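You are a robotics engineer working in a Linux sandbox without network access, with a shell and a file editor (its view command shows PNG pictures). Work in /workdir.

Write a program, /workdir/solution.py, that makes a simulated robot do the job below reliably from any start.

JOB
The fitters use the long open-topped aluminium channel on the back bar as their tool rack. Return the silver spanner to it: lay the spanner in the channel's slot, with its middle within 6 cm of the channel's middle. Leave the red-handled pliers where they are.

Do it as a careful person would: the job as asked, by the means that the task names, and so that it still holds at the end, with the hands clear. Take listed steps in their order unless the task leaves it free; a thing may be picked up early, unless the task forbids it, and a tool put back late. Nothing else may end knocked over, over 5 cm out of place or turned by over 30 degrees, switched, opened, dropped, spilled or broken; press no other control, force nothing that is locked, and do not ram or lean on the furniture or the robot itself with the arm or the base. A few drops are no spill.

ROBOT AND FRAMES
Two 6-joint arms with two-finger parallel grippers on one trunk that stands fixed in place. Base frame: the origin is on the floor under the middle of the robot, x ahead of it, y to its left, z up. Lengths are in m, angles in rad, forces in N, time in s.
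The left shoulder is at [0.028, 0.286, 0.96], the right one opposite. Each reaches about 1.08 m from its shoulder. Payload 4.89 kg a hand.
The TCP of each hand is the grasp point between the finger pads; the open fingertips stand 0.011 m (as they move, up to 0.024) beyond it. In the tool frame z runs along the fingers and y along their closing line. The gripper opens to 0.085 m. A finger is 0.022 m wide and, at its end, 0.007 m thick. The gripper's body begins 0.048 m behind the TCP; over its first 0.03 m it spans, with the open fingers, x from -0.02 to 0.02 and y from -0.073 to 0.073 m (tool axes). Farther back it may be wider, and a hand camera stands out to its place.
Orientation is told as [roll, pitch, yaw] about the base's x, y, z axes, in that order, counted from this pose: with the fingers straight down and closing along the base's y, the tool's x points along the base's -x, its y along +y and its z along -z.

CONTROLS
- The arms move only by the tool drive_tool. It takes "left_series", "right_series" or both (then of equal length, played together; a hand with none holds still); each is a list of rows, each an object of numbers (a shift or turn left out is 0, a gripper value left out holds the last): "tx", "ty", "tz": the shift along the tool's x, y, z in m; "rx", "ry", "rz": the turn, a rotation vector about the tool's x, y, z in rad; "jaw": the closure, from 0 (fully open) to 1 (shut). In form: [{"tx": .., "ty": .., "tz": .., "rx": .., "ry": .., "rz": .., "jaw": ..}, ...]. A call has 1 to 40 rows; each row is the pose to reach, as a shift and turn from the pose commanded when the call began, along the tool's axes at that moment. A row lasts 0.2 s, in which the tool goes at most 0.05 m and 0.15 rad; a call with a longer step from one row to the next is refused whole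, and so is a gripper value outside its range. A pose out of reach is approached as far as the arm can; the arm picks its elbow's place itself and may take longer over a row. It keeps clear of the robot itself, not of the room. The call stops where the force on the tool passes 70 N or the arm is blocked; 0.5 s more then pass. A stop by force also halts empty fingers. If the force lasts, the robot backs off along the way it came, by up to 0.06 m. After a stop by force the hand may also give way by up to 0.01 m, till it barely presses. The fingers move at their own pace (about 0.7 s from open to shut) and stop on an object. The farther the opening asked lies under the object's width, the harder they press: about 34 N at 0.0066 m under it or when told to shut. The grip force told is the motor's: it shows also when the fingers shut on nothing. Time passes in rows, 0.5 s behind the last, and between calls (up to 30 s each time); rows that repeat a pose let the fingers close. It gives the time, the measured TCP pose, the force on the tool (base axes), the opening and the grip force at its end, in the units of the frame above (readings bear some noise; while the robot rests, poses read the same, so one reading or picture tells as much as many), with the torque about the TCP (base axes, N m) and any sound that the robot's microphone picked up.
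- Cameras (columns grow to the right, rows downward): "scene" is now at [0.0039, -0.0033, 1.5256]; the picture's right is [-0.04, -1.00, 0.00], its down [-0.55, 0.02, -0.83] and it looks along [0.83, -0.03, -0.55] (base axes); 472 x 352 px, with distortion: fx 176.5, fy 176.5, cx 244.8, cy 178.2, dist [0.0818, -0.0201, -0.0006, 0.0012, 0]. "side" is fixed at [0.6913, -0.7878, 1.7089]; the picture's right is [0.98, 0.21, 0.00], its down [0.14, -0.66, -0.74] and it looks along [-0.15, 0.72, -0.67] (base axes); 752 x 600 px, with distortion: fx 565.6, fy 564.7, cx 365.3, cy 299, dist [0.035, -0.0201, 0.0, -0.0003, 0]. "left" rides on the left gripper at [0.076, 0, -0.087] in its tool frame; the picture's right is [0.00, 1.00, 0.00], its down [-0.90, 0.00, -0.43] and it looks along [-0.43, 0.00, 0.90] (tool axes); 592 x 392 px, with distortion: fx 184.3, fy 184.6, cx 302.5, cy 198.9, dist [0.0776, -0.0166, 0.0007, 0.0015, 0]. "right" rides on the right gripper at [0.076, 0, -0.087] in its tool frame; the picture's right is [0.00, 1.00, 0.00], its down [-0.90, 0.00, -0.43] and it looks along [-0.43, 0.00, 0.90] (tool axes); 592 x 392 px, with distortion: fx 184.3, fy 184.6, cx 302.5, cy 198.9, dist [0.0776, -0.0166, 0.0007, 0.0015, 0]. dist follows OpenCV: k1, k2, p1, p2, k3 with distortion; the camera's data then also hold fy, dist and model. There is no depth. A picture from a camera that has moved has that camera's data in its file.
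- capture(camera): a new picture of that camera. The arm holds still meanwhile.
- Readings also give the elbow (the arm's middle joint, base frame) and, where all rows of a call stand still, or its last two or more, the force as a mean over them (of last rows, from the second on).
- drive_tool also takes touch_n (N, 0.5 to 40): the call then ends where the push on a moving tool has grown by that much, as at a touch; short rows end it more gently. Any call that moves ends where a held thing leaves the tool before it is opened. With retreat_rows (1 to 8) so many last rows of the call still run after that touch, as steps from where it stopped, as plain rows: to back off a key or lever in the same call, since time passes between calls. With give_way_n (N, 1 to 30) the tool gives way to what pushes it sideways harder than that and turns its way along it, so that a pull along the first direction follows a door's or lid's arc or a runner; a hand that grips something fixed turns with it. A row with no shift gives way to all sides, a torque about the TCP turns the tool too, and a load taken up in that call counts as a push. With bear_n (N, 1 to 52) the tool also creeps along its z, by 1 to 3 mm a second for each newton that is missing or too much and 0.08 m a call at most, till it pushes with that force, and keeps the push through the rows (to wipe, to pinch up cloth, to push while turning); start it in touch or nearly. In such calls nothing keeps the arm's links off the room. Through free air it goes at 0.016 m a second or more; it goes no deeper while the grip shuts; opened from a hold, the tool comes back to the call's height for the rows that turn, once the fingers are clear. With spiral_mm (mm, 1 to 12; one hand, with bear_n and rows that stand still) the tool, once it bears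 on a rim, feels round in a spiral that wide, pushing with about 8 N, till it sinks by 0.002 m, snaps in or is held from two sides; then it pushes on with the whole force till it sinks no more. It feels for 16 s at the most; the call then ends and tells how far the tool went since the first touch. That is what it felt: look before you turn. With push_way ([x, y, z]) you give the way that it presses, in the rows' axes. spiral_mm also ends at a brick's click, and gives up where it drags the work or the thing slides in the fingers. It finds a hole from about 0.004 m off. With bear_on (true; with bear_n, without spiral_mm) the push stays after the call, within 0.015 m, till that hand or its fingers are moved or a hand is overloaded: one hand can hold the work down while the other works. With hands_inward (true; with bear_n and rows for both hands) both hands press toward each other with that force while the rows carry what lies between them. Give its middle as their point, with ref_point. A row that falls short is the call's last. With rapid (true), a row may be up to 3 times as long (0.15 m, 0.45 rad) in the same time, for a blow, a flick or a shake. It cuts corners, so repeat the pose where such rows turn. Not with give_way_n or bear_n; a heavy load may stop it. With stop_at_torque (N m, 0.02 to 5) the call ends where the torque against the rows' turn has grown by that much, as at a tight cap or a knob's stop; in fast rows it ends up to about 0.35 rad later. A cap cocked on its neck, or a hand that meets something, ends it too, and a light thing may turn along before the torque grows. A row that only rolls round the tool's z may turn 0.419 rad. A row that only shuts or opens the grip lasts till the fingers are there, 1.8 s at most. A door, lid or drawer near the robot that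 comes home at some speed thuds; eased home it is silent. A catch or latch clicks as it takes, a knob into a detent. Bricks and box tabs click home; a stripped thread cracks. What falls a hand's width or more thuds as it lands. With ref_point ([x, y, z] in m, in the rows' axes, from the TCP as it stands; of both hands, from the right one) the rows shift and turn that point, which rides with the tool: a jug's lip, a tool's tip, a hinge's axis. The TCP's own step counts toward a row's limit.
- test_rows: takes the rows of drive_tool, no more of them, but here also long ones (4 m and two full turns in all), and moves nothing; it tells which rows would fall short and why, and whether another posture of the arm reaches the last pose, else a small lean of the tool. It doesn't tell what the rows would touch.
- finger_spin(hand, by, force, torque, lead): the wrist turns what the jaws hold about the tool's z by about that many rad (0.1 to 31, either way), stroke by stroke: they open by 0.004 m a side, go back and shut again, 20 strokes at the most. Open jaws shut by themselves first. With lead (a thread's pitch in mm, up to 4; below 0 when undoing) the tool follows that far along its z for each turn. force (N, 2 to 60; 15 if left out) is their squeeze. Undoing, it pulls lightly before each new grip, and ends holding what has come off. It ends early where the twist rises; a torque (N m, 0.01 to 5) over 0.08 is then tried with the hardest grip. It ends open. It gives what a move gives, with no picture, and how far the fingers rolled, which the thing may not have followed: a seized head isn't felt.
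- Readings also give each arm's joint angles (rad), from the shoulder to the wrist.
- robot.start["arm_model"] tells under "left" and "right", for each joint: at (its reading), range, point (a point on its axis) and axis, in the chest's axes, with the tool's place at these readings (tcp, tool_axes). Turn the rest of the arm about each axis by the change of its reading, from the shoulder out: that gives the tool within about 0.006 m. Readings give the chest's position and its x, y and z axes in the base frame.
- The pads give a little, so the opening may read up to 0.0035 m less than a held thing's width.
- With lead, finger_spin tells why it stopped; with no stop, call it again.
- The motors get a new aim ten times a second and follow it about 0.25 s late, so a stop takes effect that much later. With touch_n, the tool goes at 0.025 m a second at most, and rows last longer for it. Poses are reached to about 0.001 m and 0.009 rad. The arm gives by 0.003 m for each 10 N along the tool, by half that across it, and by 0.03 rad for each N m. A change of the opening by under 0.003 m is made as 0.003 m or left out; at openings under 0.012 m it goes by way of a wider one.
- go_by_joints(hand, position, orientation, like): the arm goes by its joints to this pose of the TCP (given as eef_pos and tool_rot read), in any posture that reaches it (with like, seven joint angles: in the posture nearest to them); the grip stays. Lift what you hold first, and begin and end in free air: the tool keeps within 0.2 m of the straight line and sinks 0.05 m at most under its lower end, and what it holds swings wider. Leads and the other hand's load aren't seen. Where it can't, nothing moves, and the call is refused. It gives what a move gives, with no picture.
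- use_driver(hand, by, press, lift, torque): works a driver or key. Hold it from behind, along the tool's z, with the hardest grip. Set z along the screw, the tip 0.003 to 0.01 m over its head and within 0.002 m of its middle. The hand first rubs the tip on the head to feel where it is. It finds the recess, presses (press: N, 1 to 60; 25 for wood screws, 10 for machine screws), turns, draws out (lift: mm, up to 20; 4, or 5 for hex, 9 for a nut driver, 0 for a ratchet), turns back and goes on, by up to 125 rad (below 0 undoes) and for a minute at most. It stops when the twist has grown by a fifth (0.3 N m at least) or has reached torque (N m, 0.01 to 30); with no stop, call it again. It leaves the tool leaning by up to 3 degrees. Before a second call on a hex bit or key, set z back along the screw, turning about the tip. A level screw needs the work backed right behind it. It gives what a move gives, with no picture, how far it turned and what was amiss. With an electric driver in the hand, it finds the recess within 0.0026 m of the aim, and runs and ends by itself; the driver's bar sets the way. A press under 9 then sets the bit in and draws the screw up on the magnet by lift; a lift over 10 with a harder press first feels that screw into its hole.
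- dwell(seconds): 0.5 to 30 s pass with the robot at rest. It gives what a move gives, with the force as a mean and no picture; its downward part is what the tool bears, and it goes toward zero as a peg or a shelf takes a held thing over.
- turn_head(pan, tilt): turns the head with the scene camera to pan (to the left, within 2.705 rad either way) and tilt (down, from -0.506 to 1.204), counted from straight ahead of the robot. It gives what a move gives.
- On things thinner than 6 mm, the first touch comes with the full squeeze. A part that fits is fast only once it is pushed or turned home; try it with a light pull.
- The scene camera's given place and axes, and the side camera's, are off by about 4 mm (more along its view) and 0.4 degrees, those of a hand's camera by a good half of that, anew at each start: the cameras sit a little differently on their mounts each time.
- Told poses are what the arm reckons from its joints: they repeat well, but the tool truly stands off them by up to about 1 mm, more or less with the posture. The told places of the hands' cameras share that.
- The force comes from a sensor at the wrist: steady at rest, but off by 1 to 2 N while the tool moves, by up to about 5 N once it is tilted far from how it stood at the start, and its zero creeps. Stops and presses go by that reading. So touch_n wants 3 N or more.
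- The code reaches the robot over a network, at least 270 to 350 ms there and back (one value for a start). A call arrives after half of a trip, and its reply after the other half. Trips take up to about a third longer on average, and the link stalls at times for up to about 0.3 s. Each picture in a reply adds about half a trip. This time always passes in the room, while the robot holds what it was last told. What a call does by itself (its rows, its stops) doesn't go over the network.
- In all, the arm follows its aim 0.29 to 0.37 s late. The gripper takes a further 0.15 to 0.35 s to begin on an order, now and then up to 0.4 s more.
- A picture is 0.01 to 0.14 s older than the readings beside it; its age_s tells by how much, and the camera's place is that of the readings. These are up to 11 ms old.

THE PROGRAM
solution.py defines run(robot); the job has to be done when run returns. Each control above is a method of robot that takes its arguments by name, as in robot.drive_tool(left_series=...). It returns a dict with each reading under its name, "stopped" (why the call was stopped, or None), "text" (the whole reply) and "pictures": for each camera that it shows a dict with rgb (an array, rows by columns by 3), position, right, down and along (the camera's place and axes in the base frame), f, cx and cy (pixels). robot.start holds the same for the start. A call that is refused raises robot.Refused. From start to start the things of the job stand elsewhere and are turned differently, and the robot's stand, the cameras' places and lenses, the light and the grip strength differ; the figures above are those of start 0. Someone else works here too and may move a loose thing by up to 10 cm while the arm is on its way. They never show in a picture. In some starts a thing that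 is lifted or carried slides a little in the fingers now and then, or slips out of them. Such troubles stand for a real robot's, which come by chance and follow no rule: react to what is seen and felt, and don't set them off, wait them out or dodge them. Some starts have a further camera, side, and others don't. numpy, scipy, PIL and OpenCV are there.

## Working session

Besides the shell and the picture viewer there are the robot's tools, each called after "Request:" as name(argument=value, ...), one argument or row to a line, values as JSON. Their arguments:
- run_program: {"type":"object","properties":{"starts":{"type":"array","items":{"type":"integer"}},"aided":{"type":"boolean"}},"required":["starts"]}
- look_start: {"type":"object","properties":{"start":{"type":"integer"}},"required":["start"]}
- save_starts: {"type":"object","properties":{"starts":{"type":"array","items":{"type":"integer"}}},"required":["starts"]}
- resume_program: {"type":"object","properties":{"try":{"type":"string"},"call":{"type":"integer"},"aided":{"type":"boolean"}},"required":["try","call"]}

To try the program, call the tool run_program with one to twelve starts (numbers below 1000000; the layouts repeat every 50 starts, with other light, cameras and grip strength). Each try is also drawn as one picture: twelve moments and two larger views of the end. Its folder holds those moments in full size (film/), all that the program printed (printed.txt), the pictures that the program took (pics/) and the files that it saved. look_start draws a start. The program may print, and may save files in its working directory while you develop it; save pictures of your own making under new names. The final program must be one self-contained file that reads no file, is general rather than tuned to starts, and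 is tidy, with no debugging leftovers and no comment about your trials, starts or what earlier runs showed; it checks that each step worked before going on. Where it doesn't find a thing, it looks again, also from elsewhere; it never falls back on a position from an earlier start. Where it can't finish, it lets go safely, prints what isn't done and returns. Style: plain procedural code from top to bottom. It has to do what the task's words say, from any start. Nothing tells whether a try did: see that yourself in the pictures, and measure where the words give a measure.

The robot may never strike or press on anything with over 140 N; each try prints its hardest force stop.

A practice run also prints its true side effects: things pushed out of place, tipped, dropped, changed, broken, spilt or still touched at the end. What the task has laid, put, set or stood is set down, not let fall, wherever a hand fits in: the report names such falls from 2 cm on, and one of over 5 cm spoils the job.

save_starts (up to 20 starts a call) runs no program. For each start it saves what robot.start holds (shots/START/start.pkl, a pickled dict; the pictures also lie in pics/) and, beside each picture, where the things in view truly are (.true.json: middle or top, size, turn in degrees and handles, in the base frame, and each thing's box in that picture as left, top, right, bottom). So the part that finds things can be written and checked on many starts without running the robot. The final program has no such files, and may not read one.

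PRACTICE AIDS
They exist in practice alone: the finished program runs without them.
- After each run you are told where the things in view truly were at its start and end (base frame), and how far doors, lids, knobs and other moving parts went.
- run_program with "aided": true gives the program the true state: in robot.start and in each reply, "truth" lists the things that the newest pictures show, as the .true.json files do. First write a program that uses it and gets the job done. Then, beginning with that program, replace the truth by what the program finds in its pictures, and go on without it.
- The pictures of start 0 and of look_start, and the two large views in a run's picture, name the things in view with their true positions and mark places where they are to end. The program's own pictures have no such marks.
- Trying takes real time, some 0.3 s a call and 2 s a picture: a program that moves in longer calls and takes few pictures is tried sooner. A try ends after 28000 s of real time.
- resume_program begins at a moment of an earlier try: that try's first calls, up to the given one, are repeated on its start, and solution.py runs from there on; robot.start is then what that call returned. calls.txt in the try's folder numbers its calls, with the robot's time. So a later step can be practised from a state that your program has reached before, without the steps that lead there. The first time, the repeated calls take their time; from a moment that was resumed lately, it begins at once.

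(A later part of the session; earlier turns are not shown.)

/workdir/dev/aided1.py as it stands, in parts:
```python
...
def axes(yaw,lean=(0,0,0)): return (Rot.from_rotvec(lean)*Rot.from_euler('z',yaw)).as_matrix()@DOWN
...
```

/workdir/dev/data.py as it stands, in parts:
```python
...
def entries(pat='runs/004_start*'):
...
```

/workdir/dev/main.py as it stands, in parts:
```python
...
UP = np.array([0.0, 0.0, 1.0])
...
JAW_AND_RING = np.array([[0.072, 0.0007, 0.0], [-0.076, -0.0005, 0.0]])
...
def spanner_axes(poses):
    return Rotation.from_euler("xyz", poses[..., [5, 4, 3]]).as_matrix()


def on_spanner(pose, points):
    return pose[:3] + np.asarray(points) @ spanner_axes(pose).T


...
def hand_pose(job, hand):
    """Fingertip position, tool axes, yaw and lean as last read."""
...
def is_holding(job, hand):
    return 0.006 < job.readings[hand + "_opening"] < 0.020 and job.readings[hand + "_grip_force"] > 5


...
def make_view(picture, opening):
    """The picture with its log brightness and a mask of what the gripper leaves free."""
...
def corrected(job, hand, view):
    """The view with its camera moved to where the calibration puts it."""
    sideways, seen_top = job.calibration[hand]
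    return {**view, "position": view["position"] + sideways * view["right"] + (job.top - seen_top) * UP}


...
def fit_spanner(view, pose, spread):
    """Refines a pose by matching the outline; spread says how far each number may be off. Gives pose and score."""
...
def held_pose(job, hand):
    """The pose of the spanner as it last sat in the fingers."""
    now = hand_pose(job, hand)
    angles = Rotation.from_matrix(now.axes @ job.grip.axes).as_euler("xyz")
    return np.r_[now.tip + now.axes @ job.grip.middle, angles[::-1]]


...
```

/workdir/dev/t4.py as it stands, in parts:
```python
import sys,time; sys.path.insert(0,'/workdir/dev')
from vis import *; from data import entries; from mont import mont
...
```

```bash
cd /workdir && for s in 1 5; do echo "=== $s"; grep -n "" runs/006_start$s/trace.txt | sed -n '20,75p' | cut -c1-190 | grep -v "^.*find_spanner"; done
```

```text
=== 1
20:move(left, [0.4   0.58  1.248], 0.0000) -> True | t 20.4 tip [0.3985 0.5788 1.2474] open 0.0853 F [0.0, -0.5, -0.2] 
21:move(right, [ 0.5421 -0.0619  1.115 ], 8.2247) -> True | t 24.9 tip [ 0.5422 -0.0617  1.1151] open 0.0853 F [0.2, -0.3, 0.3] 
22:PIC 4 right TRUE [0.54, -0.059, 1.034] -68.0 tilt 1
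24:refit_channel([ 0.5405 -0.0597  1.035 ], [ 0.5405 -0.0597  1.035   5.0801 -0.0033  0.    ]) -> True [ 0.6753 -0.157   0.    ] 98.26 top 1.0280
25:inspect([ 0.5421 -0.0619  1.03    5.0831  0.      0.    ]) -> [ 0.5405 -0.0597  1.035   5.0801 -0.0033  0.    ] 
26:lies_in_slot([ 0.5405 -0.0597  1.035   5.0801 -0.0033  0.    ]) -> False 
27:plan_grip([ 0.5405 -0.0597  1.035   5.0801 -0.0033  0.    ]) -> (0.0000, 0.0290) 
28:move(right, [ 0.54   -0.0599  1.067 ], 8.2217) -> True | t 28.6 tip [ 0.5393 -0.0599  1.0669] open 0.0289 F [0.3, -0.2, 0.3] 
29:PIC 5 right TRUE [0.54, -0.059, 1.034] -68.0 tilt 1
30:move(right, [ 0.5397 -0.0597  1.0583], 8.2204, [0. 0. 0.]) -> True | t 30.4 tip [ 0.5404 -0.0602  1.0583] open 0.0289 F [-0.1, -0.2, 0.6] 
31:move(right, [ 0.5404 -0.0602  1.014 ]) -> False | t 33.6 tip [ 0.5408 -0.0603  1.03  ] open 0.0289 F [0.5, 0.0, 1.5] stopped in row 12 (right hand): the force on the tool changed by as mu
32:PIC 6 right TRUE [0.571, -0.005, 1.034] -71.0 tilt 1
33:pick_up(right, [ 0.5405 -0.0597  1.035   5.0801 -0.0033  0.    ], 0.0000, 0.0290) -> False 
34:move(right, [ 0.5408 -0.0603  1.074 ]) -> True | t 35.9 tip [ 0.5402 -0.0598  1.0737] open 0.0289 F [0.2, -0.1, 0.1] 
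35:move(right, [ 0.5405 -0.0597  1.115 ], 8.2217) -> True | t 37.9 tip [ 0.5409 -0.0598  1.1154] open 0.0853 F [-0.1, 0.0, -0.4] 
36:PIC 7 right TRUE [0.571, -0.005, 1.034] -71.0 tilt 1
38:move(right, [ 0.5715 -0.0049  1.115 ], 8.1677) -> True | t 40.8 tip [ 0.5708 -0.0049  1.1145] open 0.0853 F [0.1, -0.6, 0.3] 
39:PIC 8 right TRUE [0.571, -0.005, 1.034] -71.0 tilt 1
41:refit_channel([ 0.5711 -0.0059  1.0311], [ 0.5711 -0.0059  1.0311  5.0229  0.0443  0.    ]) -> True [ 0.6753 -0.157   0.    ] 98.26 top 1.0280
42:inspect([ 0.5405 -0.0597  1.035   5.0801 -0.0033  0.    ]) -> [ 0.5711 -0.0059  1.0311  5.0229  0.0443  0.    ] 
43:lies_in_slot([ 0.5711 -0.0059  1.0311  5.0229  0.0443  0.    ]) -> False 
44:plan_grip([ 0.5711 -0.0059  1.0311  5.0229  0.0443  0.    ]) -> (0.0000, 0.0290) 
45:move(right, [ 0.5705 -0.0061  1.0631], 8.1645) -> True | t 43.9 tip [ 0.5707 -0.0061  1.0638] open 0.0296 F [0.1, -0.1, 0.6] 
46:PIC 9 right TRUE [0.571, -0.005, 1.034] -71.0 tilt 1
47:move(right, [ 0.5707 -0.0058  1.0557], 8.1601, [0. 0. 0.]) -> True | t 45.8 tip [ 0.5708 -0.0062  1.0555] open 0.0296 F [0.3, 0.0, 0.7] 
48:move(right, [ 0.5708 -0.0062  1.014 ]) -> False | t 48.8 tip [ 0.5708 -0.0055  1.0301] open 0.0296 F [-0.4, -0.4, 1.6] stopped in row 11 (right hand): the force on the tool changed by as 
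49:PIC 10 right TRUE [0.571, -0.005, 1.034] -71.0 tilt 1
50:set_opening(right, 0) -> None | t 51.4 tip [ 0.571  -0.0055  1.0309] open 0.0136 F [1.1, 0.1, 2.8] 
51:move(right, [ 0.571  -0.0055  1.0669]) -> True | t 53.2 tip [ 0.5704 -0.0058  1.0664] open 0.0136 F [0.2, 0.1, -1.1] 
52:pick_up(right, [ 0.5711 -0.0059  1.0311  5.0229  0.0443  0.    ], 0.0000, 0.0290) -> True 
53:move(right, [ 0.5763 -0.1714  1.0661], 7.9959, [-0.0277 -0.004  -0.    ]) -> True | t 55.5 tip [ 0.5771 -0.1707  1.065 ] open 0.0136 F [0.4, 0.2, -0.2] 
54:PIC 11 right TRUE [0.578, -0.17, 1.068] -81.0 tilt 1
55:see_held(right) -> [ 0.5775 -0.1704  1.0674 -1.4235 -0.0004  0.0049] grip [-0.0001 -0.0004 -0.0024][ 0.9997 -0.002   0.0246]
56:refit_channel([ 0.5775 -0.1704  1.0674], [ 0.5775 -0.1704  1.0674 -1.4235 -0.0004  0.0049], (0.0000, -0.0200, 0.0200 ..)) -> True [ 0.6749 -0.157   0.    ] 98.47 top 1.0301
57:move(right, [ 0.6745 -0.1573  1.0677], 7.9998, [-0.0244 -0.0036 -0.    ]) -> True | t 58.1 tip [ 0.6745 -0.158   1.0678] open 0.0136 F [-0.1, -0.2, -0.3] 
58:PIC 12 right TRUE [0.675, -0.158, 1.071] -81.0 tilt 1
59:see_held(right) -> [ 0.6756 -0.1556  1.0779 -1.424  -0.1032  0.0049] grip [-0.002  -0.0014 -0.0101][ 0.9969 -0.0017 -0.0781]
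60:refit_channel([ 0.6756 -0.1556  1.0779], [ 0.6756 -0.1556  1.0779 -1.424  -0.1032  0.0049]) -> True [ 0.6749 -0.157   0.    ] 98.11 top 1.0301
61:slot_misses(right) -> [0.002 0.   ] 
62:move(right, [ 0.6736 -0.1584  1.0598], 7.9939, [0.0774 0.011  0.    ]) -> True | t 59.9 tip [ 0.6738 -0.1581  1.0608] open 0.0136 F [0.4, 0.3, -0.2] 
63:PIC 13 right TRUE [0.675, -0.158, 1.064] -81.0 tilt 5
64:see_held(right) -> [ 0.6751 -0.1571  1.072  -1.4327 -0.0205  0.0031] grip [-0.0017 -0.0014 -0.0112][ 0.9954 -0.0019 -0.0953]
65:refit_channel([ 0.6751 -0.1571  1.072 ], [ 0.6751 -0.1571  1.072  -1.4327 -0.0205  0.0031]) -> True [ 0.6749 -0.157   0.    ] 98.11 top 1.0301
66:slot_misses(right) -> [0.0007 0.    ] 
67:move(right, [ 0.6738 -0.1581  1.0431]) -> False | t 62.6 tip [ 0.6738 -0.158   1.0493] open 0.0136 F [0.2, 0.0, 0.8] stopped in row 6 (right hand): the force on the tool changed by as muc
68:PIC 14 right TRUE [0.675, -0.158, 1.052] -81.0 tilt 5
69:see_held(right) -> [ 0.675  -0.1569  1.0601 -1.4314 -0.0158  0.0031] grip [-0.0017 -0.0014 -0.0107][ 0.9959 -0.0032 -0.0906]
70:refit_channel([ 0.675  -0.1569  1.0601], [ 0.675  -0.1569  1.0601 -1.4314 -0.0158  0.0031]) -> True [ 0.6749 -0.157   0.    ] 98.11 top 1.0301
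71:slot_misses(right) -> [0.0007 0.0002] 
72:set_opening(right, 0.0178) -> None | t 65.2 tip [ 0.6738 -0.158   1.0494] open 0.018 F [0.3, -0.1, 1.0] 
73:lay_in_slot(right) -> True 
74:move(right, [ 0.6738 -0.158   1.0761]) -> True | t 66.8 tip [ 0.6732 -0.1582  1.0763] open 0.018 F [0.3, -0.1, -0.4] 
75:move(right, [ 0.675  -0.1569  1.1171], 1.7102) -> True | t 68.7 tip [ 0.6749 -0.1573  1.1167] open 0.0853 F [0.5, 0.2, -0.3] 
=== 5
20:move(right, [ 0.4    -0.58    1.2501], 0.0000) -> True | t 20.4 tip [ 0.4    -0.5804  1.25  ] open 0.0851 F [-0.4, 0.6, -0.8] 
21:move(left, [0.4928 0.2745 1.1171], 6.4139) -> True | t 22.5 tip [0.4918 0.2746 1.117 ] open 0.0851 F [0.0, -0.2, 0.8] 
22:PIC 4 left TRUE [0.496, 0.273, 1.034] -173.0 tilt 1
24:inspect([0.4928 0.2745 1.0379 3.2723 0.     0.    ]) -> [0.4936 0.2728 1.0343 3.2628 0.0092 0.    ] 
25:lies_in_slot([0.4936 0.2728 1.0343 3.2628 0.0092 0.    ]) -> False 
26:plan_grip([0.4936 0.2728 1.0343 3.2628 0.0092 0.    ]) -> (0.0000, 0.0290) 
27:move(left, [0.4935 0.2734 1.0663], 6.4044) -> True | t 26.2 tip [0.4935 0.2732 1.0663] open 0.029 F [0.4, 0.3, 0.7] 
28:PIC 5 left TRUE [0.515, 0.212, 1.034] -161.0 tilt 1
29:pick_up(left, [0.4936 0.2728 1.0343 3.2628 0.0092 0.    ], 0.0000, 0.0290) -> False 
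30:move(left, [0.4935 0.2732 1.0761]) -> True | t 27.9 tip [0.4936 0.2734 1.0764] open 0.029 F [0.0, -0.7, 0.4] 
31:move(left, [0.4936 0.2728 1.1171], 6.4044) -> True | t 30.0 tip [0.4936 0.2733 1.1165] open 0.0851 F [0.2, 0.2, 0.1] 
32:PIC 6 left TRUE [0.515, 0.212, 1.034] -161.0 tilt 1
34:move(left, [0.5129 0.2115 1.1171], 6.6240) -> True | t 32.8 tip [0.5128 0.2113 1.1179] open 0.0851 F [0.2, -0.2, 0.9] 
35:PIC 7 left TRUE [0.515, 0.212, 1.034] -161.0 tilt 1
37:refit_channel([0.5131 0.2116 1.0375], [ 0.5131  0.2116  1.0375  3.4726 -0.0168  0.    ]) -> True [ 0.669  -0.0548  0.    ] 97.67 top 1.0301
38:inspect([0.4936 0.2728 1.0343 3.2628 0.0092 0.    ]) -> [ 0.5131  0.2116  1.0375  3.4726 -0.0168  0.    ] 
39:lies_in_slot([ 0.5131  0.2116  1.0375  3.4726 -0.0168  0.    ]) -> False 
40:plan_grip([ 0.5131  0.2116  1.0375  3.4726 -0.0168  0.    ]) -> (0.0000, 0.0290) 
41:move(left, [0.5129 0.2121 1.0695], 6.6142) -> True | t 36.4 tip [0.5126 0.212  1.0696] open 0.029 F [0.2, 0.0, 0.7] 
42:PIC 8 left TRUE [0.515, 0.212, 1.034] -161.0 tilt 1
43:move(left, [0.5129 0.2124 1.0615], 6.6158, [0. 0. 0.]) -> True | t 38.2 tip [0.514  0.2128 1.0616] open 0.029 F [-0.7, -0.5, 1.4] 
44:move(left, [0.514  0.2128 1.0161]) -> False | t 41.8 tip [0.5138 0.2123 1.0298] open 0.0297 F [-0.4, -0.2, 2.0] stopped in row 14 (left hand): the force on the tool changed by as much as 
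45:PIC 9 left TRUE [0.515, 0.212, 1.034] -161.0 tilt 1
46:set_opening(left, 0) -> None | t 44.2 tip [0.5134 0.2121 1.0304] open 0.0136 F [0.1, -0.5, 2.4] 
47:move(left, [0.5134 0.2121 1.0664]) -> True | t 46.0 tip [0.5131 0.2123 1.066 ] open 0.0136 F [0.1, -0.4, -0.2] 
48:pick_up(left, [ 0.5131  0.2116  1.0375  3.4726 -0.0168  0.    ], 0.0000, 0.0290) -> True 
49:move(left, [ 0.5699 -0.0681  1.0658], 4.8394, [ 0.0071  0.001  -0.    ]) -> True | t 50.0 tip [ 0.5698 -0.0676  1.0668] open 0.0136 F [0.0, 0.0, 0.0] 
50:PIC 10 left TRUE [0.569, -0.07, 1.07] 98.0 tilt 1
51:see_held(left) -> [ 0.5688 -0.0699  1.0716  1.7097  0.0024 -0.008 ] grip [-0.0021 -0.0013 -0.0049][ 0.9999 -0.0111  0.0084]
52:refit_channel([ 0.5688 -0.0699  1.0716], [ 0.5688 -0.0699  1.0716  1.7097  0.0024 -0.008 ], (0.0000, -0.0200, 0.0200 ..)) -> True [ 0.6753 -0.0539  0.    ] 98.46 top 1.0298
53:move(left, [ 0.6763 -0.0517  1.065 ], 4.8488, [ 0.0083  0.0012 -0.    ]) -> True | t 52.8 tip [ 0.6763 -0.0522  1.0646] open 0.0136 F [-0.1, 0.0, -0.3] 
54:PIC 11 left TRUE [0.675, -0.054, 1.068] 99.0 tilt 1
55:see_held(left) -> [ 0.675  -0.0527  1.0713  1.7142 -0.0169 -0.006 ] grip [-0.0003 -0.0013 -0.0067][ 0.9999 -0.0076 -0.0109]
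56:refit_channel([ 0.675  -0.0527  1.0713], [ 0.675  -0.0527  1.0713  1.7142 -0.0169 -0.006 ]) -> True [ 0.6745 -0.054   0.    ] 98.46 top 1.0298
57:slot_misses(left) -> [0.0003 0.0009] 
58:move(left, [ 0.6763 -0.0522  1.0428]) -> False | t 56.0 tip [ 0.6765 -0.0525  1.0486] open 0.0136 F [-0.8, -0.4, 0.9] stopped in row 8 (left hand): the force on the tool changed by as muc
59:PIC 12 left TRUE [0.676, -0.054, 1.052] 99.0 tilt 1
60:see_held(left) -> [ 0.675  -0.0527  1.056   1.7117 -0.0255 -0.005 ] grip [ 0.0001 -0.0015 -0.0074][ 0.9998 -0.005  -0.0195]
61:refit_channel([ 0.675  -0.0527  1.056 ], [ 0.675  -0.0527  1.056   1.7117 -0.0255 -0.005 ]) -> True [ 0.6741 -0.0541  0.    ] 98.46 top 1.0298
62:slot_misses(left) -> [0.0009 0.0011] 
63:set_opening(left, 0.0178) -> None | t 58.6 tip [ 0.6761 -0.0525  1.0487] open 0.0175 F [-2.1, -0.5, 1.4] 
64:lay_in_slot(left) -> True 
65:move(left, [ 0.6761 -0.0525  1.1168]) -> True | t 60.7 tip [ 0.6764 -0.0524  1.116 ] open 0.0175 F [-0.4, -0.2, 0.8] 
66:move(left, [0.4    0.58   1.2498], 0.0000) -> True | t 65.3 tip [0.4015 0.5807 1.2479] open 0.0847 F [0.2, 0.1, 0.5] 
67:move(right, [ 0.675  -0.0527  1.1168], 4.8533) -> True | t 69.5 tip [ 0.6746 -0.0524  1.1163] open 0.0851 F [0.0, -0.2, -0.2] 
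68:PIC 13 right TRUE [0.675, -0.054, 1.037] 99.0 tilt 1
70:refit_channel([ 0.6769 -0.0535  1.0365], [ 0.6769 -0.0535  1.0365  1.7017  0.0369  0.    ]) -> True [ 0.6753 -0.0539  0.    ] 98.17 top 1.0298
71:inspect([ 0.675  -0.0527  1.056   1.7117 -0.0255 -0.005 ]) -> [ 0.6769 -0.0535  1.0365  1.7017  0.0369  0.    ] 
72:lies_in_slot([ 0.6769 -0.0535  1.0365  1.7017  0.0369  0.    ]) -> True 
73:move(right, [ 0.6746 -0.0524  1.1168]) -> True | t 72.3 tip [ 0.6746 -0.0524  1.1169] open 0.0851 F [0.0, -0.8, 0.0] 
74:move(right, [ 0.52 -0.3   1.25], 0.0000, [ 0.   -0.17  0.  ], 0.0850) -> True | t 76.0 tip [ 0.5186 -0.2988  1.2504] open 0.0851 F [0.4, -0.6, -1.0] 
75:move(left, [0.52 0.3  1.25], 0.0000, [ 0.   -0.17  0.  ], 0.0850) -> True | t 78.6 tip [0.5205 0.3007 1.2503] open 0.0847 F [0.2, -0.6, 0.7] 
```

```bash
cd /workdir && cat dev/data.py; for s in 0 3 4 6 8 9 10 11 13 15; do echo "== $s"; grep -B2 "^see_held" runs/006_start$s/trace.txt | grep -v "^--" | awk '/^move/{match($0,/tip \[[^]]*\] open [0-9.]*/); t=substr($0,RSTART,RLENGTH)} /^PIC/{p=$0} /^see_held/{match($0,/grip.*/); print t, "|", p, "|", substr($0,RSTART,RLENGTH)}' | cut -c1-170; grep "slot_misses" runs/006_start$s/trace.txt | tr '\n' ' ' | sed 's/slot_misses//g'; echo; done
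```

```text
import pickle, glob, numpy as np
from scipy.spatial.transform import Rotation as Rot
D=np.diag([-1.,1,-1])
def entries(pat='runs/004_start*'):
    out=[]
    for d in sorted(glob.glob('/workdir/'+pat)):
        try: L=pickle.load(open(d+'/log.pkl','rb'))
        except Exception: continue
        for k,e in enumerate(L):
            h=e['hand']; s=e['state']
            e['p']=np.array(s[h+'_eef_pos']); e['R']=Rot.from_euler('xyz',s[h+'_tool_rot']).as_matrix()@D; e['o']=s[h+'_opening']
            e['run']=d.split('/')[-1]; e['name']=f"{e['run'].replace('_start','s')}.{k}.{e['tag']}.{h[0]}"
            out.append(e)
    return out
== 0
tip [ 0.5768 -0.1254  1.0667] open 0.0136 | PIC 7 right TRUE [0.576, -0.125, 1.067] 99.0 tilt 0 | grip [ 0.0015  0.0005 -0.0022][ 0.9998 -0.0072  0.0165]
tip [ 0.676  -0.1121  1.0692] open 0.0136 | PIC 8 right TRUE [0.675, -0.112, 1.07] 99.0 tilt 0 | grip [-0.0006  0.0009 -0.0062][ 0.9989  0.0051 -0.0475]
tip [ 0.6765 -0.1118  1.0497] open 0.0136 | PIC 9 right TRUE [0.676, -0.112, 1.05] 99.0 tilt 0 | grip [-0.0005  0.0009 -0.0066][ 0.9986  0.0017 -0.0528]
(right) -> [0.0005 0.0003]  (right) -> [0.0006 0.0013]  
== 3
tip [ 0.5751 -0.1241  1.0657] open 0.0132 | PIC 7 right TRUE [0.575, -0.124, 1.065] 99.0 tilt 3 | grip [ 0.0039 -0.0015 -0.0013][ 0.9997 -0.0159  0.018 ]
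tip [ 0.6759 -0.1136  1.0681] open 0.0132 | PIC 8 right TRUE [0.675, -0.113, 1.069] 98.0 tilt 2 | grip [ 0.0032 -0.0013 -0.003 ][ 1.     -0.0009  0.0045]
tip [ 0.6761 -0.1134  1.0486] open 0.0132 | PIC 9 right TRUE [0.676, -0.113, 1.049] 98.0 tilt 2 | grip [ 0.0033 -0.0012 -0.0034][ 0.9999 -0.008  -0.0151]
(right) -> [0.0007 0.0002]  (right) -> [0.0005 0.0006]  
== 4
tip [ 0.5729 -0.0739  1.0649] open 0.0136 | PIC 11 left TRUE [0.574, -0.074, 1.068] -82.0 tilt 1 | grip [-0.0003 -0.0001 -0.0014][ 0.9987 -0.0047  0.0498]
tip [ 0.6743 -0.0592  1.0693] open 0.0136 | PIC 12 left TRUE [0.675, -0.059, 1.072] -82.0 tilt 2 | grip [ 0.0002  0.0002 -0.0057][ 0.9999 -0.0129  0.0022]
tip [ 0.6742 -0.0593  1.0492] open 0.0136 | PIC 13 left TRUE [0.675, -0.06, 1.052] -82.0 tilt 2 | grip [-0.0013 -0.0008 -0.0107][ 0.997  -0.0101 -0.0761]
(left) -> [0.0003 0.0014]  (left) -> [0.001  0.0003]  
== 6
tip [ 0.7283 -0.1776  1.0662] open 0.0136 | PIC 7 right TRUE [0.727, -0.172, 1.069] 99.0 tilt 3 | grip [ 0.0009 -0.0004 -0.0069][ 0.9999 -0.0096 -0.0063]
tip [ 0.8269 -0.1626  1.0634] open 0.0136 | PIC 8 right TRUE [0.826, -0.158, 1.066] 98.0 tilt 1 | grip [-0.0016 -0.0002 -0.0111][ 0.9959 -0.0068 -0.0899]
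tip [ 0.827  -0.1627  1.0491] open 0.0136 | PIC 9 right TRUE [0.826, -0.158, 1.052] 98.0 tilt 1 | grip [-0.0007  0.0002 -0.011 ][ 0.997  -0.0016 -0.0779]
(right) -> [0.0006 0.0008]  (right) -> [0.0015 0.0009]  
== 8
tip [ 0.6249 -0.0725  1.0645] open 0.0136 | PIC 7 right TRUE [0.623, -0.068, 1.068] 99.0 tilt 1 | grip [ 0.0007 -0.0001 -0.0042][ 0.9999 -0.0093  0.0113]
tip [ 0.7247 -0.0588  1.0666] open 0.0136 | PIC 8 right TRUE [0.724, -0.055, 1.069] 99.0 tilt 0 | grip [-0.0016  0.0016 -0.0083][ 0.9981 -0.0063 -0.062 ]
tip [ 0.7254 -0.0588  1.0487] open 0.0136 | PIC 9 right TRUE [0.724, -0.055, 1.052] 99.0 tilt 0 | grip [-0.0011  0.0007 -0.0088][ 0.9978  0.0012 -0.0661]
(right) -> [0.0003 0.0006]  (right) -> [0.     0.0002]  
== 9
tip [ 0.574  -0.1247  1.0654] open 0.0137 | PIC 7 right TRUE [0.574, -0.126, 1.069] 99.0 tilt 1 | grip [-0.0035 -0.0003 -0.0028][ 0.9998 -0.0023  0.0186]
tip [ 0.6755 -0.1065  1.0671] open 0.0137 | PIC 8 right TRUE [0.675, -0.108, 1.07] 99.0 tilt 1 | grip [-0.0007 -0.001  -0.0056][ 0.9999 -0.0081  0.0123]
tip [ 0.6766 -0.1092  1.0646] open 0.0137 | PIC 9 right TRUE [0.676, -0.11, 1.068] 99.0 tilt 1 | grip [-0.0009 -0.0012 -0.0061][ 1.     -0.0078  0.0061]
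tip [ 0.6768 -0.1094  1.0487] open 0.0137 | PIC 10 right TRUE [0.676, -0.11, 1.052] 99.0 tilt 1 | grip [-0.0006 -0.0005 -0.0079][ 0.9998 -0.0048 -0.017 ]
(right) -> [0.0011 0.0005]  (right) -> [0.0006 0.001 ]  (right) -> [0.0001 0.0012]  
== 10
tip [ 0.6226 -0.1721  1.0672] open 0.0137 | PIC 10 right TRUE [0.623, -0.169, 1.07] -81.0 tilt 1 | grip [ 0.0013 -0.0015 -0.0016][ 0.9988 -0.0092  0.0487]
tip [ 0.7247 -0.1565  1.0677] open 0.0137 | PIC 11 right TRUE [0.725, -0.153, 1.07] -81.0 tilt 2 | grip [ 0.0012 -0.0026 -0.004 ][ 0.9998 -0.009   0.018 ]
tip [ 0.7232 -0.1553  1.0669] open 0.0137 | PIC 12 right TRUE [0.724, -0.153, 1.069] -82.0 tilt 0 | grip [ 0.0016 -0.0022 -0.0054][ 1.     -0.0065 -0.0012]
tip [ 0.724  -0.155   1.0494] open 0.0137 | PIC 13 right TRUE [0.724, -0.153, 1.052] -82.0 tilt 0 | grip [ 0.0019 -0.0015 -0.0057][ 0.9999 -0.0092 -0.0051]
(right) -> [0.0018 0.0007]  (right) -> [0.0002 0.0008]  (right) -> [0.0001 0.0009]  
== 11
tip [ 0.5726 -0.0744  1.0675] open 0.0136 | PIC 7 left TRUE [0.574, -0.073, 1.07] -81.0 tilt 1 | grip [-0.0015  0.0004 -0.    ][ 0.9987 -0.005   0.051 ]
tip [ 0.6749 -0.0613  1.07  ] open 0.0136 | PIC 8 left TRUE [0.676, -0.06, 1.072] -81.0 tilt 2 | grip [-0.0014  0.0002 -0.0055][ 0.9999  0.0035 -0.0109]
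tip [ 0.675  -0.0603  1.0653] open 0.0136 | PIC 9 left TRUE [0.676, -0.06, 1.068] -81.0 tilt 1 | grip [-0.0011 -0.0001 -0.0064][ 0.9998  0.     -0.0187]
tip [ 0.6749 -0.0603  1.0492] open 0.0136 | PIC 10 left TRUE [0.676, -0.059, 1.052] -81.0 tilt 1 | grip [-0.001  -0.0004 -0.0073][ 0.9996  0.0001 -0.03  ]
(left) -> [0.0012 0.0004]  (left) -> [0.0012 0.0008]  (left) -> [0.0014 0.0009]  
== 13
tip [ 0.5741 -0.1248  1.0679] open 0.0134 | PIC 10 right TRUE [0.574, -0.122, 1.07] -81.0 tilt 1 | grip [-0.0001 -0.0011 -0.0001][ 0.9981 -0.0076  0.0607]
tip [ 0.6755 -0.1101  1.0703] open 0.0134 | PIC 11 right TRUE [0.676, -0.107, 1.072] -81.0 tilt 3 | grip [ 0.0005 -0.0022 -0.0064][ 1.     -0.0027 -0.0003]
tip [ 0.6743 -0.1095  1.0641] open 0.0134 | PIC 12 right TRUE [0.674, -0.106, 1.066] -81.0 tilt 1 | grip [-0.0002 -0.002  -0.0066][ 1.     -0.0003 -0.0019]
tip [ 0.6746 -0.1095  1.0493] open 0.0134 | PIC 13 right TRUE [0.675, -0.106, 1.052] -81.0 tilt 1 | grip [-0.0009 -0.0023 -0.0085][ 0.9995 -0.0076 -0.0308]
(right) -> [0.0021 0.0009]  (right) -> [0.0006 0.0003]  (right) -> [0.0017 0.0003]  
== 15
tip [ 0.6252 -0.0783  1.0651] open 0.0137 | PIC 7 left TRUE [0.624, -0.074, 1.067] 99.0 tilt 1 | grip [ 0.0007 -0.0012 -0.004 ][ 0.9999 -0.0027  0.0154]
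tip [ 0.7267 -0.0614  1.0657] open 0.0137 | PIC 8 left TRUE [0.725, -0.058, 1.069] 99.0 tilt 0 | grip [-0.0003 -0.0016 -0.0049][ 1.     -0.004   0.0069]
tip [ 0.7268 -0.0616  1.0656] open 0.0137 | PIC 9 left TRUE [0.726, -0.059, 1.068] 99.0 tilt 0 | grip [-0.0001 -0.0017 -0.0046][ 1.     -0.0051  0.0083]
tip [ 0.7267 -0.0619  1.0489] open 0.0137 | PIC 10 left TRUE [0.726, -0.058, 1.052] 99.0 tilt 0 | grip [ 0.0005 -0.0014 -0.0055][ 1.     -0.0049  0.0009]
(left) -> [0.0015 0.0005]  (left) -> [0.0007 0.0004]  (left) -> [0.0005 0.0002]  
```

```bash
cd /workdir && cat > dev/t5.py <<'EOF'
import sys; sys.path.insert(0,'/workdir/dev')
from main import *
from data import entries
np.set_printoptions(precision=4,suppress=True,linewidth=200)
E=entries('runs/00[56]_start*')
from collections import defaultdict
runs=defaultdict(list)
for e in E:
    s=e['state'];h=e['hand']
    if 0.01<e['o']<0.015 and s[h+'_grip_force']>5: runs[e['run']].append(e)
res=defaultdict(list)
for r,L in runs.items():
    for mode in ('free','fixp','fixpz'):
        base=None
        for k,e in enumerate(L):
            h=e['hand']
            job=SimpleNamespace(readings=e['state'],calibration=e['cal'],top=e['top'])
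            view=corrected(job,h,make_view(e['pic'],e['o'])); view['free']=np.ones_like(view['free'])
            now=hand_pose(job,h); t=e['truth']['spanner']
            if k==0:
                yaw=now.yaw+np.pi
                if np.cos(yaw-np.radians(t['yaw']))<0: yaw+=np.pi
                pose=np.r_[now.tip+0.004*UP,yaw,0,0]
                sp=[0.005,0.005,0.004,0.03,0.06*(mode=='free'),0]
            else:
                job.grip=grip; pose=held_pose(job,h)
                sp=[0.005,0.005,0.004*(mode!='fixpz'),0.03,0.06*(mode=='free'),0]
                if mode!='free': pose[4]=-np.arcsin(0)+0*pose[4] if False else pose[4]
            p,s0=fit_spanner(view,pose,sp)
            p,s1=fit_spanner(view,p,np.array(sp)*0.45)
            g=SimpleNamespace(middle=(p[:3]-now.tip)@now.axes,axes=now.axes.T@spanner_axes(p))
            ends=(on_spanner(p,JAW_AND_RING)-now.tip)@now.axes
            if k==0: grip=g; base=ends
            else: res[mode].append([*(ends-base)[:,1],s1])
            if mode=='fixpz': print(r,k,g.middle,ends[:,1],round(s1,2))
for m,v in res.items():
    v=np.array(v); print(m,'mean',v.mean(0),'std',v.std(0),'max',np.abs(v).max(0),'minscore',v[:,2].min())
EOF
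python3 dev/t5.py
```

```text
005_start52 0 [ 0.0003 -0.0005 -0.004 ] [-0.0016  0.0005] 0.43
005_start52 1 [ 0.0007 -0.002  -0.004 ] [-0.002  -0.0022] 0.47
005_start52 2 [-0.     -0.0015 -0.004 ] [-0.0019 -0.0014] 0.46
005_start52 3 [ 0.0005 -0.002  -0.004 ] [-0.0026 -0.0017] 0.49
005_start7 0 [-0.0032 -0.0001 -0.0026] [-0.0008  0.0004] 0.51
005_start7 1 [-0.0016 -0.0002 -0.0026] [-0.0011  0.0005] 0.49
005_start7 2 [-0.0021 -0.0008 -0.0026] [-0.0018  0.0001] 0.49
005_start7 3 [-0.0033 -0.0005 -0.0026] [-0.0012  0.    ] 0.49
006_start0 0 [ 0.0016  0.0005 -0.0029] [-0.0007  0.0015] 0.51
006_start0 1 [ 0.0013  0.     -0.0029] [-0.0012  0.001 ] 0.51
006_start0 2 [ 0.0011  0.0002 -0.0029] [-0.0012  0.0014] 0.53
006_start1 0 [-0.0001 -0.0005 -0.0025] [-0.0013  0.    ] 0.43
006_start1 1 [-0.0006 -0.001  -0.0025] [-0.0015 -0.0008] 0.47
006_start1 2 [-0.0006 -0.0011 -0.0024] [-0.0017 -0.0008] 0.47
006_start1 3 [ 0.0003 -0.0016 -0.0025] [-0.003  -0.0004] 0.47
006_start10 0 [ 0.0016 -0.0014 -0.0057] [-0.0028 -0.0001] 0.47
006_start10 1 [ 0.0013 -0.0021 -0.0057] [-0.003  -0.0015] 0.54
006_start10 2 [ 0.0016 -0.0025 -0.0057] [-0.0035 -0.0017] 0.55
006_start10 3 [ 0.0019 -0.0015 -0.0057] [-0.0029 -0.0004] 0.56
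006_start11 0 [-0.0011  0.0002 -0.002 ] [-0.0006  0.0007] 0.45
006_start11 1 [-0.0017  0.0001 -0.002 ] [-0.0002  0.0003] 0.46
006_start11 2 [-0.0012  0.0002 -0.002 ] [-0.0002  0.0004] 0.48
006_start11 3 [-0.0013 -0.001  -0.002 ] [-0.0025  0.0003] 0.55
006_start13 0 [ 0.0005 -0.0008 -0.0036] [-0.0025  0.0006] 0.42
006_start13 1 [-0.     -0.0026 -0.0036] [-0.0041 -0.0012] 0.47
006_start13 2 [-0.001  -0.0019 -0.0036] [-0.0024 -0.0016] 0.49
006_start13 3 [-0.0003 -0.0026 -0.0036] [-0.0045 -0.0008] 0.49
006_start15 0 [ 0.0008 -0.0011 -0.0045] [-0.002  -0.0005] 0.47
006_start15 1 [-0.0005 -0.0016 -0.0046] [-0.0026 -0.0008] 0.51
006_start15 2 [-0.0003 -0.0017 -0.0046] [-0.0028 -0.0008] 0.53
006_start15 3 [ 0.0005 -0.0013 -0.0045] [-0.0025 -0.0004] 0.58
006_start3 0 [ 0.0028 -0.0007 -0.0049] [-0.0021  0.0004] 0.5
006_start3 1 [ 0.001  -0.0013 -0.005 ] [-0.0021 -0.0007] 0.58
006_start3 2 [ 0.0032 -0.0012 -0.0049] [-0.0026  0.    ] 0.58
006_start4 0 [ 0.0002 -0.0001 -0.0033] [-0.001   0.0007] 0.54
006_start4 1 [-0.0001 -0.     -0.0033] [-0.0019  0.0017] 0.47
006_start4 2 [ 0.0002 -0.0002 -0.0033] [-0.0008  0.0001] 0.56
006_start5 0 [-0.002  -0.0012 -0.0051] [-0.0027  0.0001] 0.56
006_start5 1 [-0.0007 -0.0016 -0.0051] [-0.003  -0.0003] 0.54
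006_start5 2 [-0.0003 -0.0018 -0.0051] [-0.0031 -0.0007] 0.58
006_start6 0 [-0.0013  0.0004 -0.0084] [-0.0007  0.0014] 0.43
006_start6 1 [-0.001   0.     -0.0084] [-0.0008  0.0007] 0.53
006_start6 2 [-0.001   0.     -0.0084] [-0.0008  0.0006] 0.55
006_start8 0 [-0.003   0.0001 -0.    ] [-0.0009  0.001 ] 0.52
006_start8 1 [-0.0034  0.0004 -0.    ] [-0.0008  0.0015] 0.43
006_start8 2 [-0.0023  0.0002 -0.    ] [-0.0008  0.0009] 0.48
006_start9 0 [-0.0035 -0.0003 -0.0022] [-0.0012  0.0003] 0.54
006_start9 1 [-0.0035 -0.0008 -0.0022] [-0.0015 -0.0002] 0.49
006_start9 2 [-0.0039 -0.0012 -0.0022] [-0.0023 -0.0002] 0.46
006_start9 3 [-0.0036 -0.0004 -0.0022] [-0.0014  0.0005] 0.5
free mean [-0.0001 -0.0007  0.5423] std [0.0009 0.0009 0.0331] max [0.0021 0.0028 0.6128] minscore 0.48113537996737193
fixp mean [-0.0006 -0.0007  0.5236] std [0.0006 0.0008 0.0412] max [0.0018 0.0027 0.5916] minscore 0.41968543855370716
fixpz mean [-0.0005 -0.0007  0.5092] std [0.0006 0.0008 0.041 ] max [0.002  0.0027 0.5833] minscore 0.428872223300746
```

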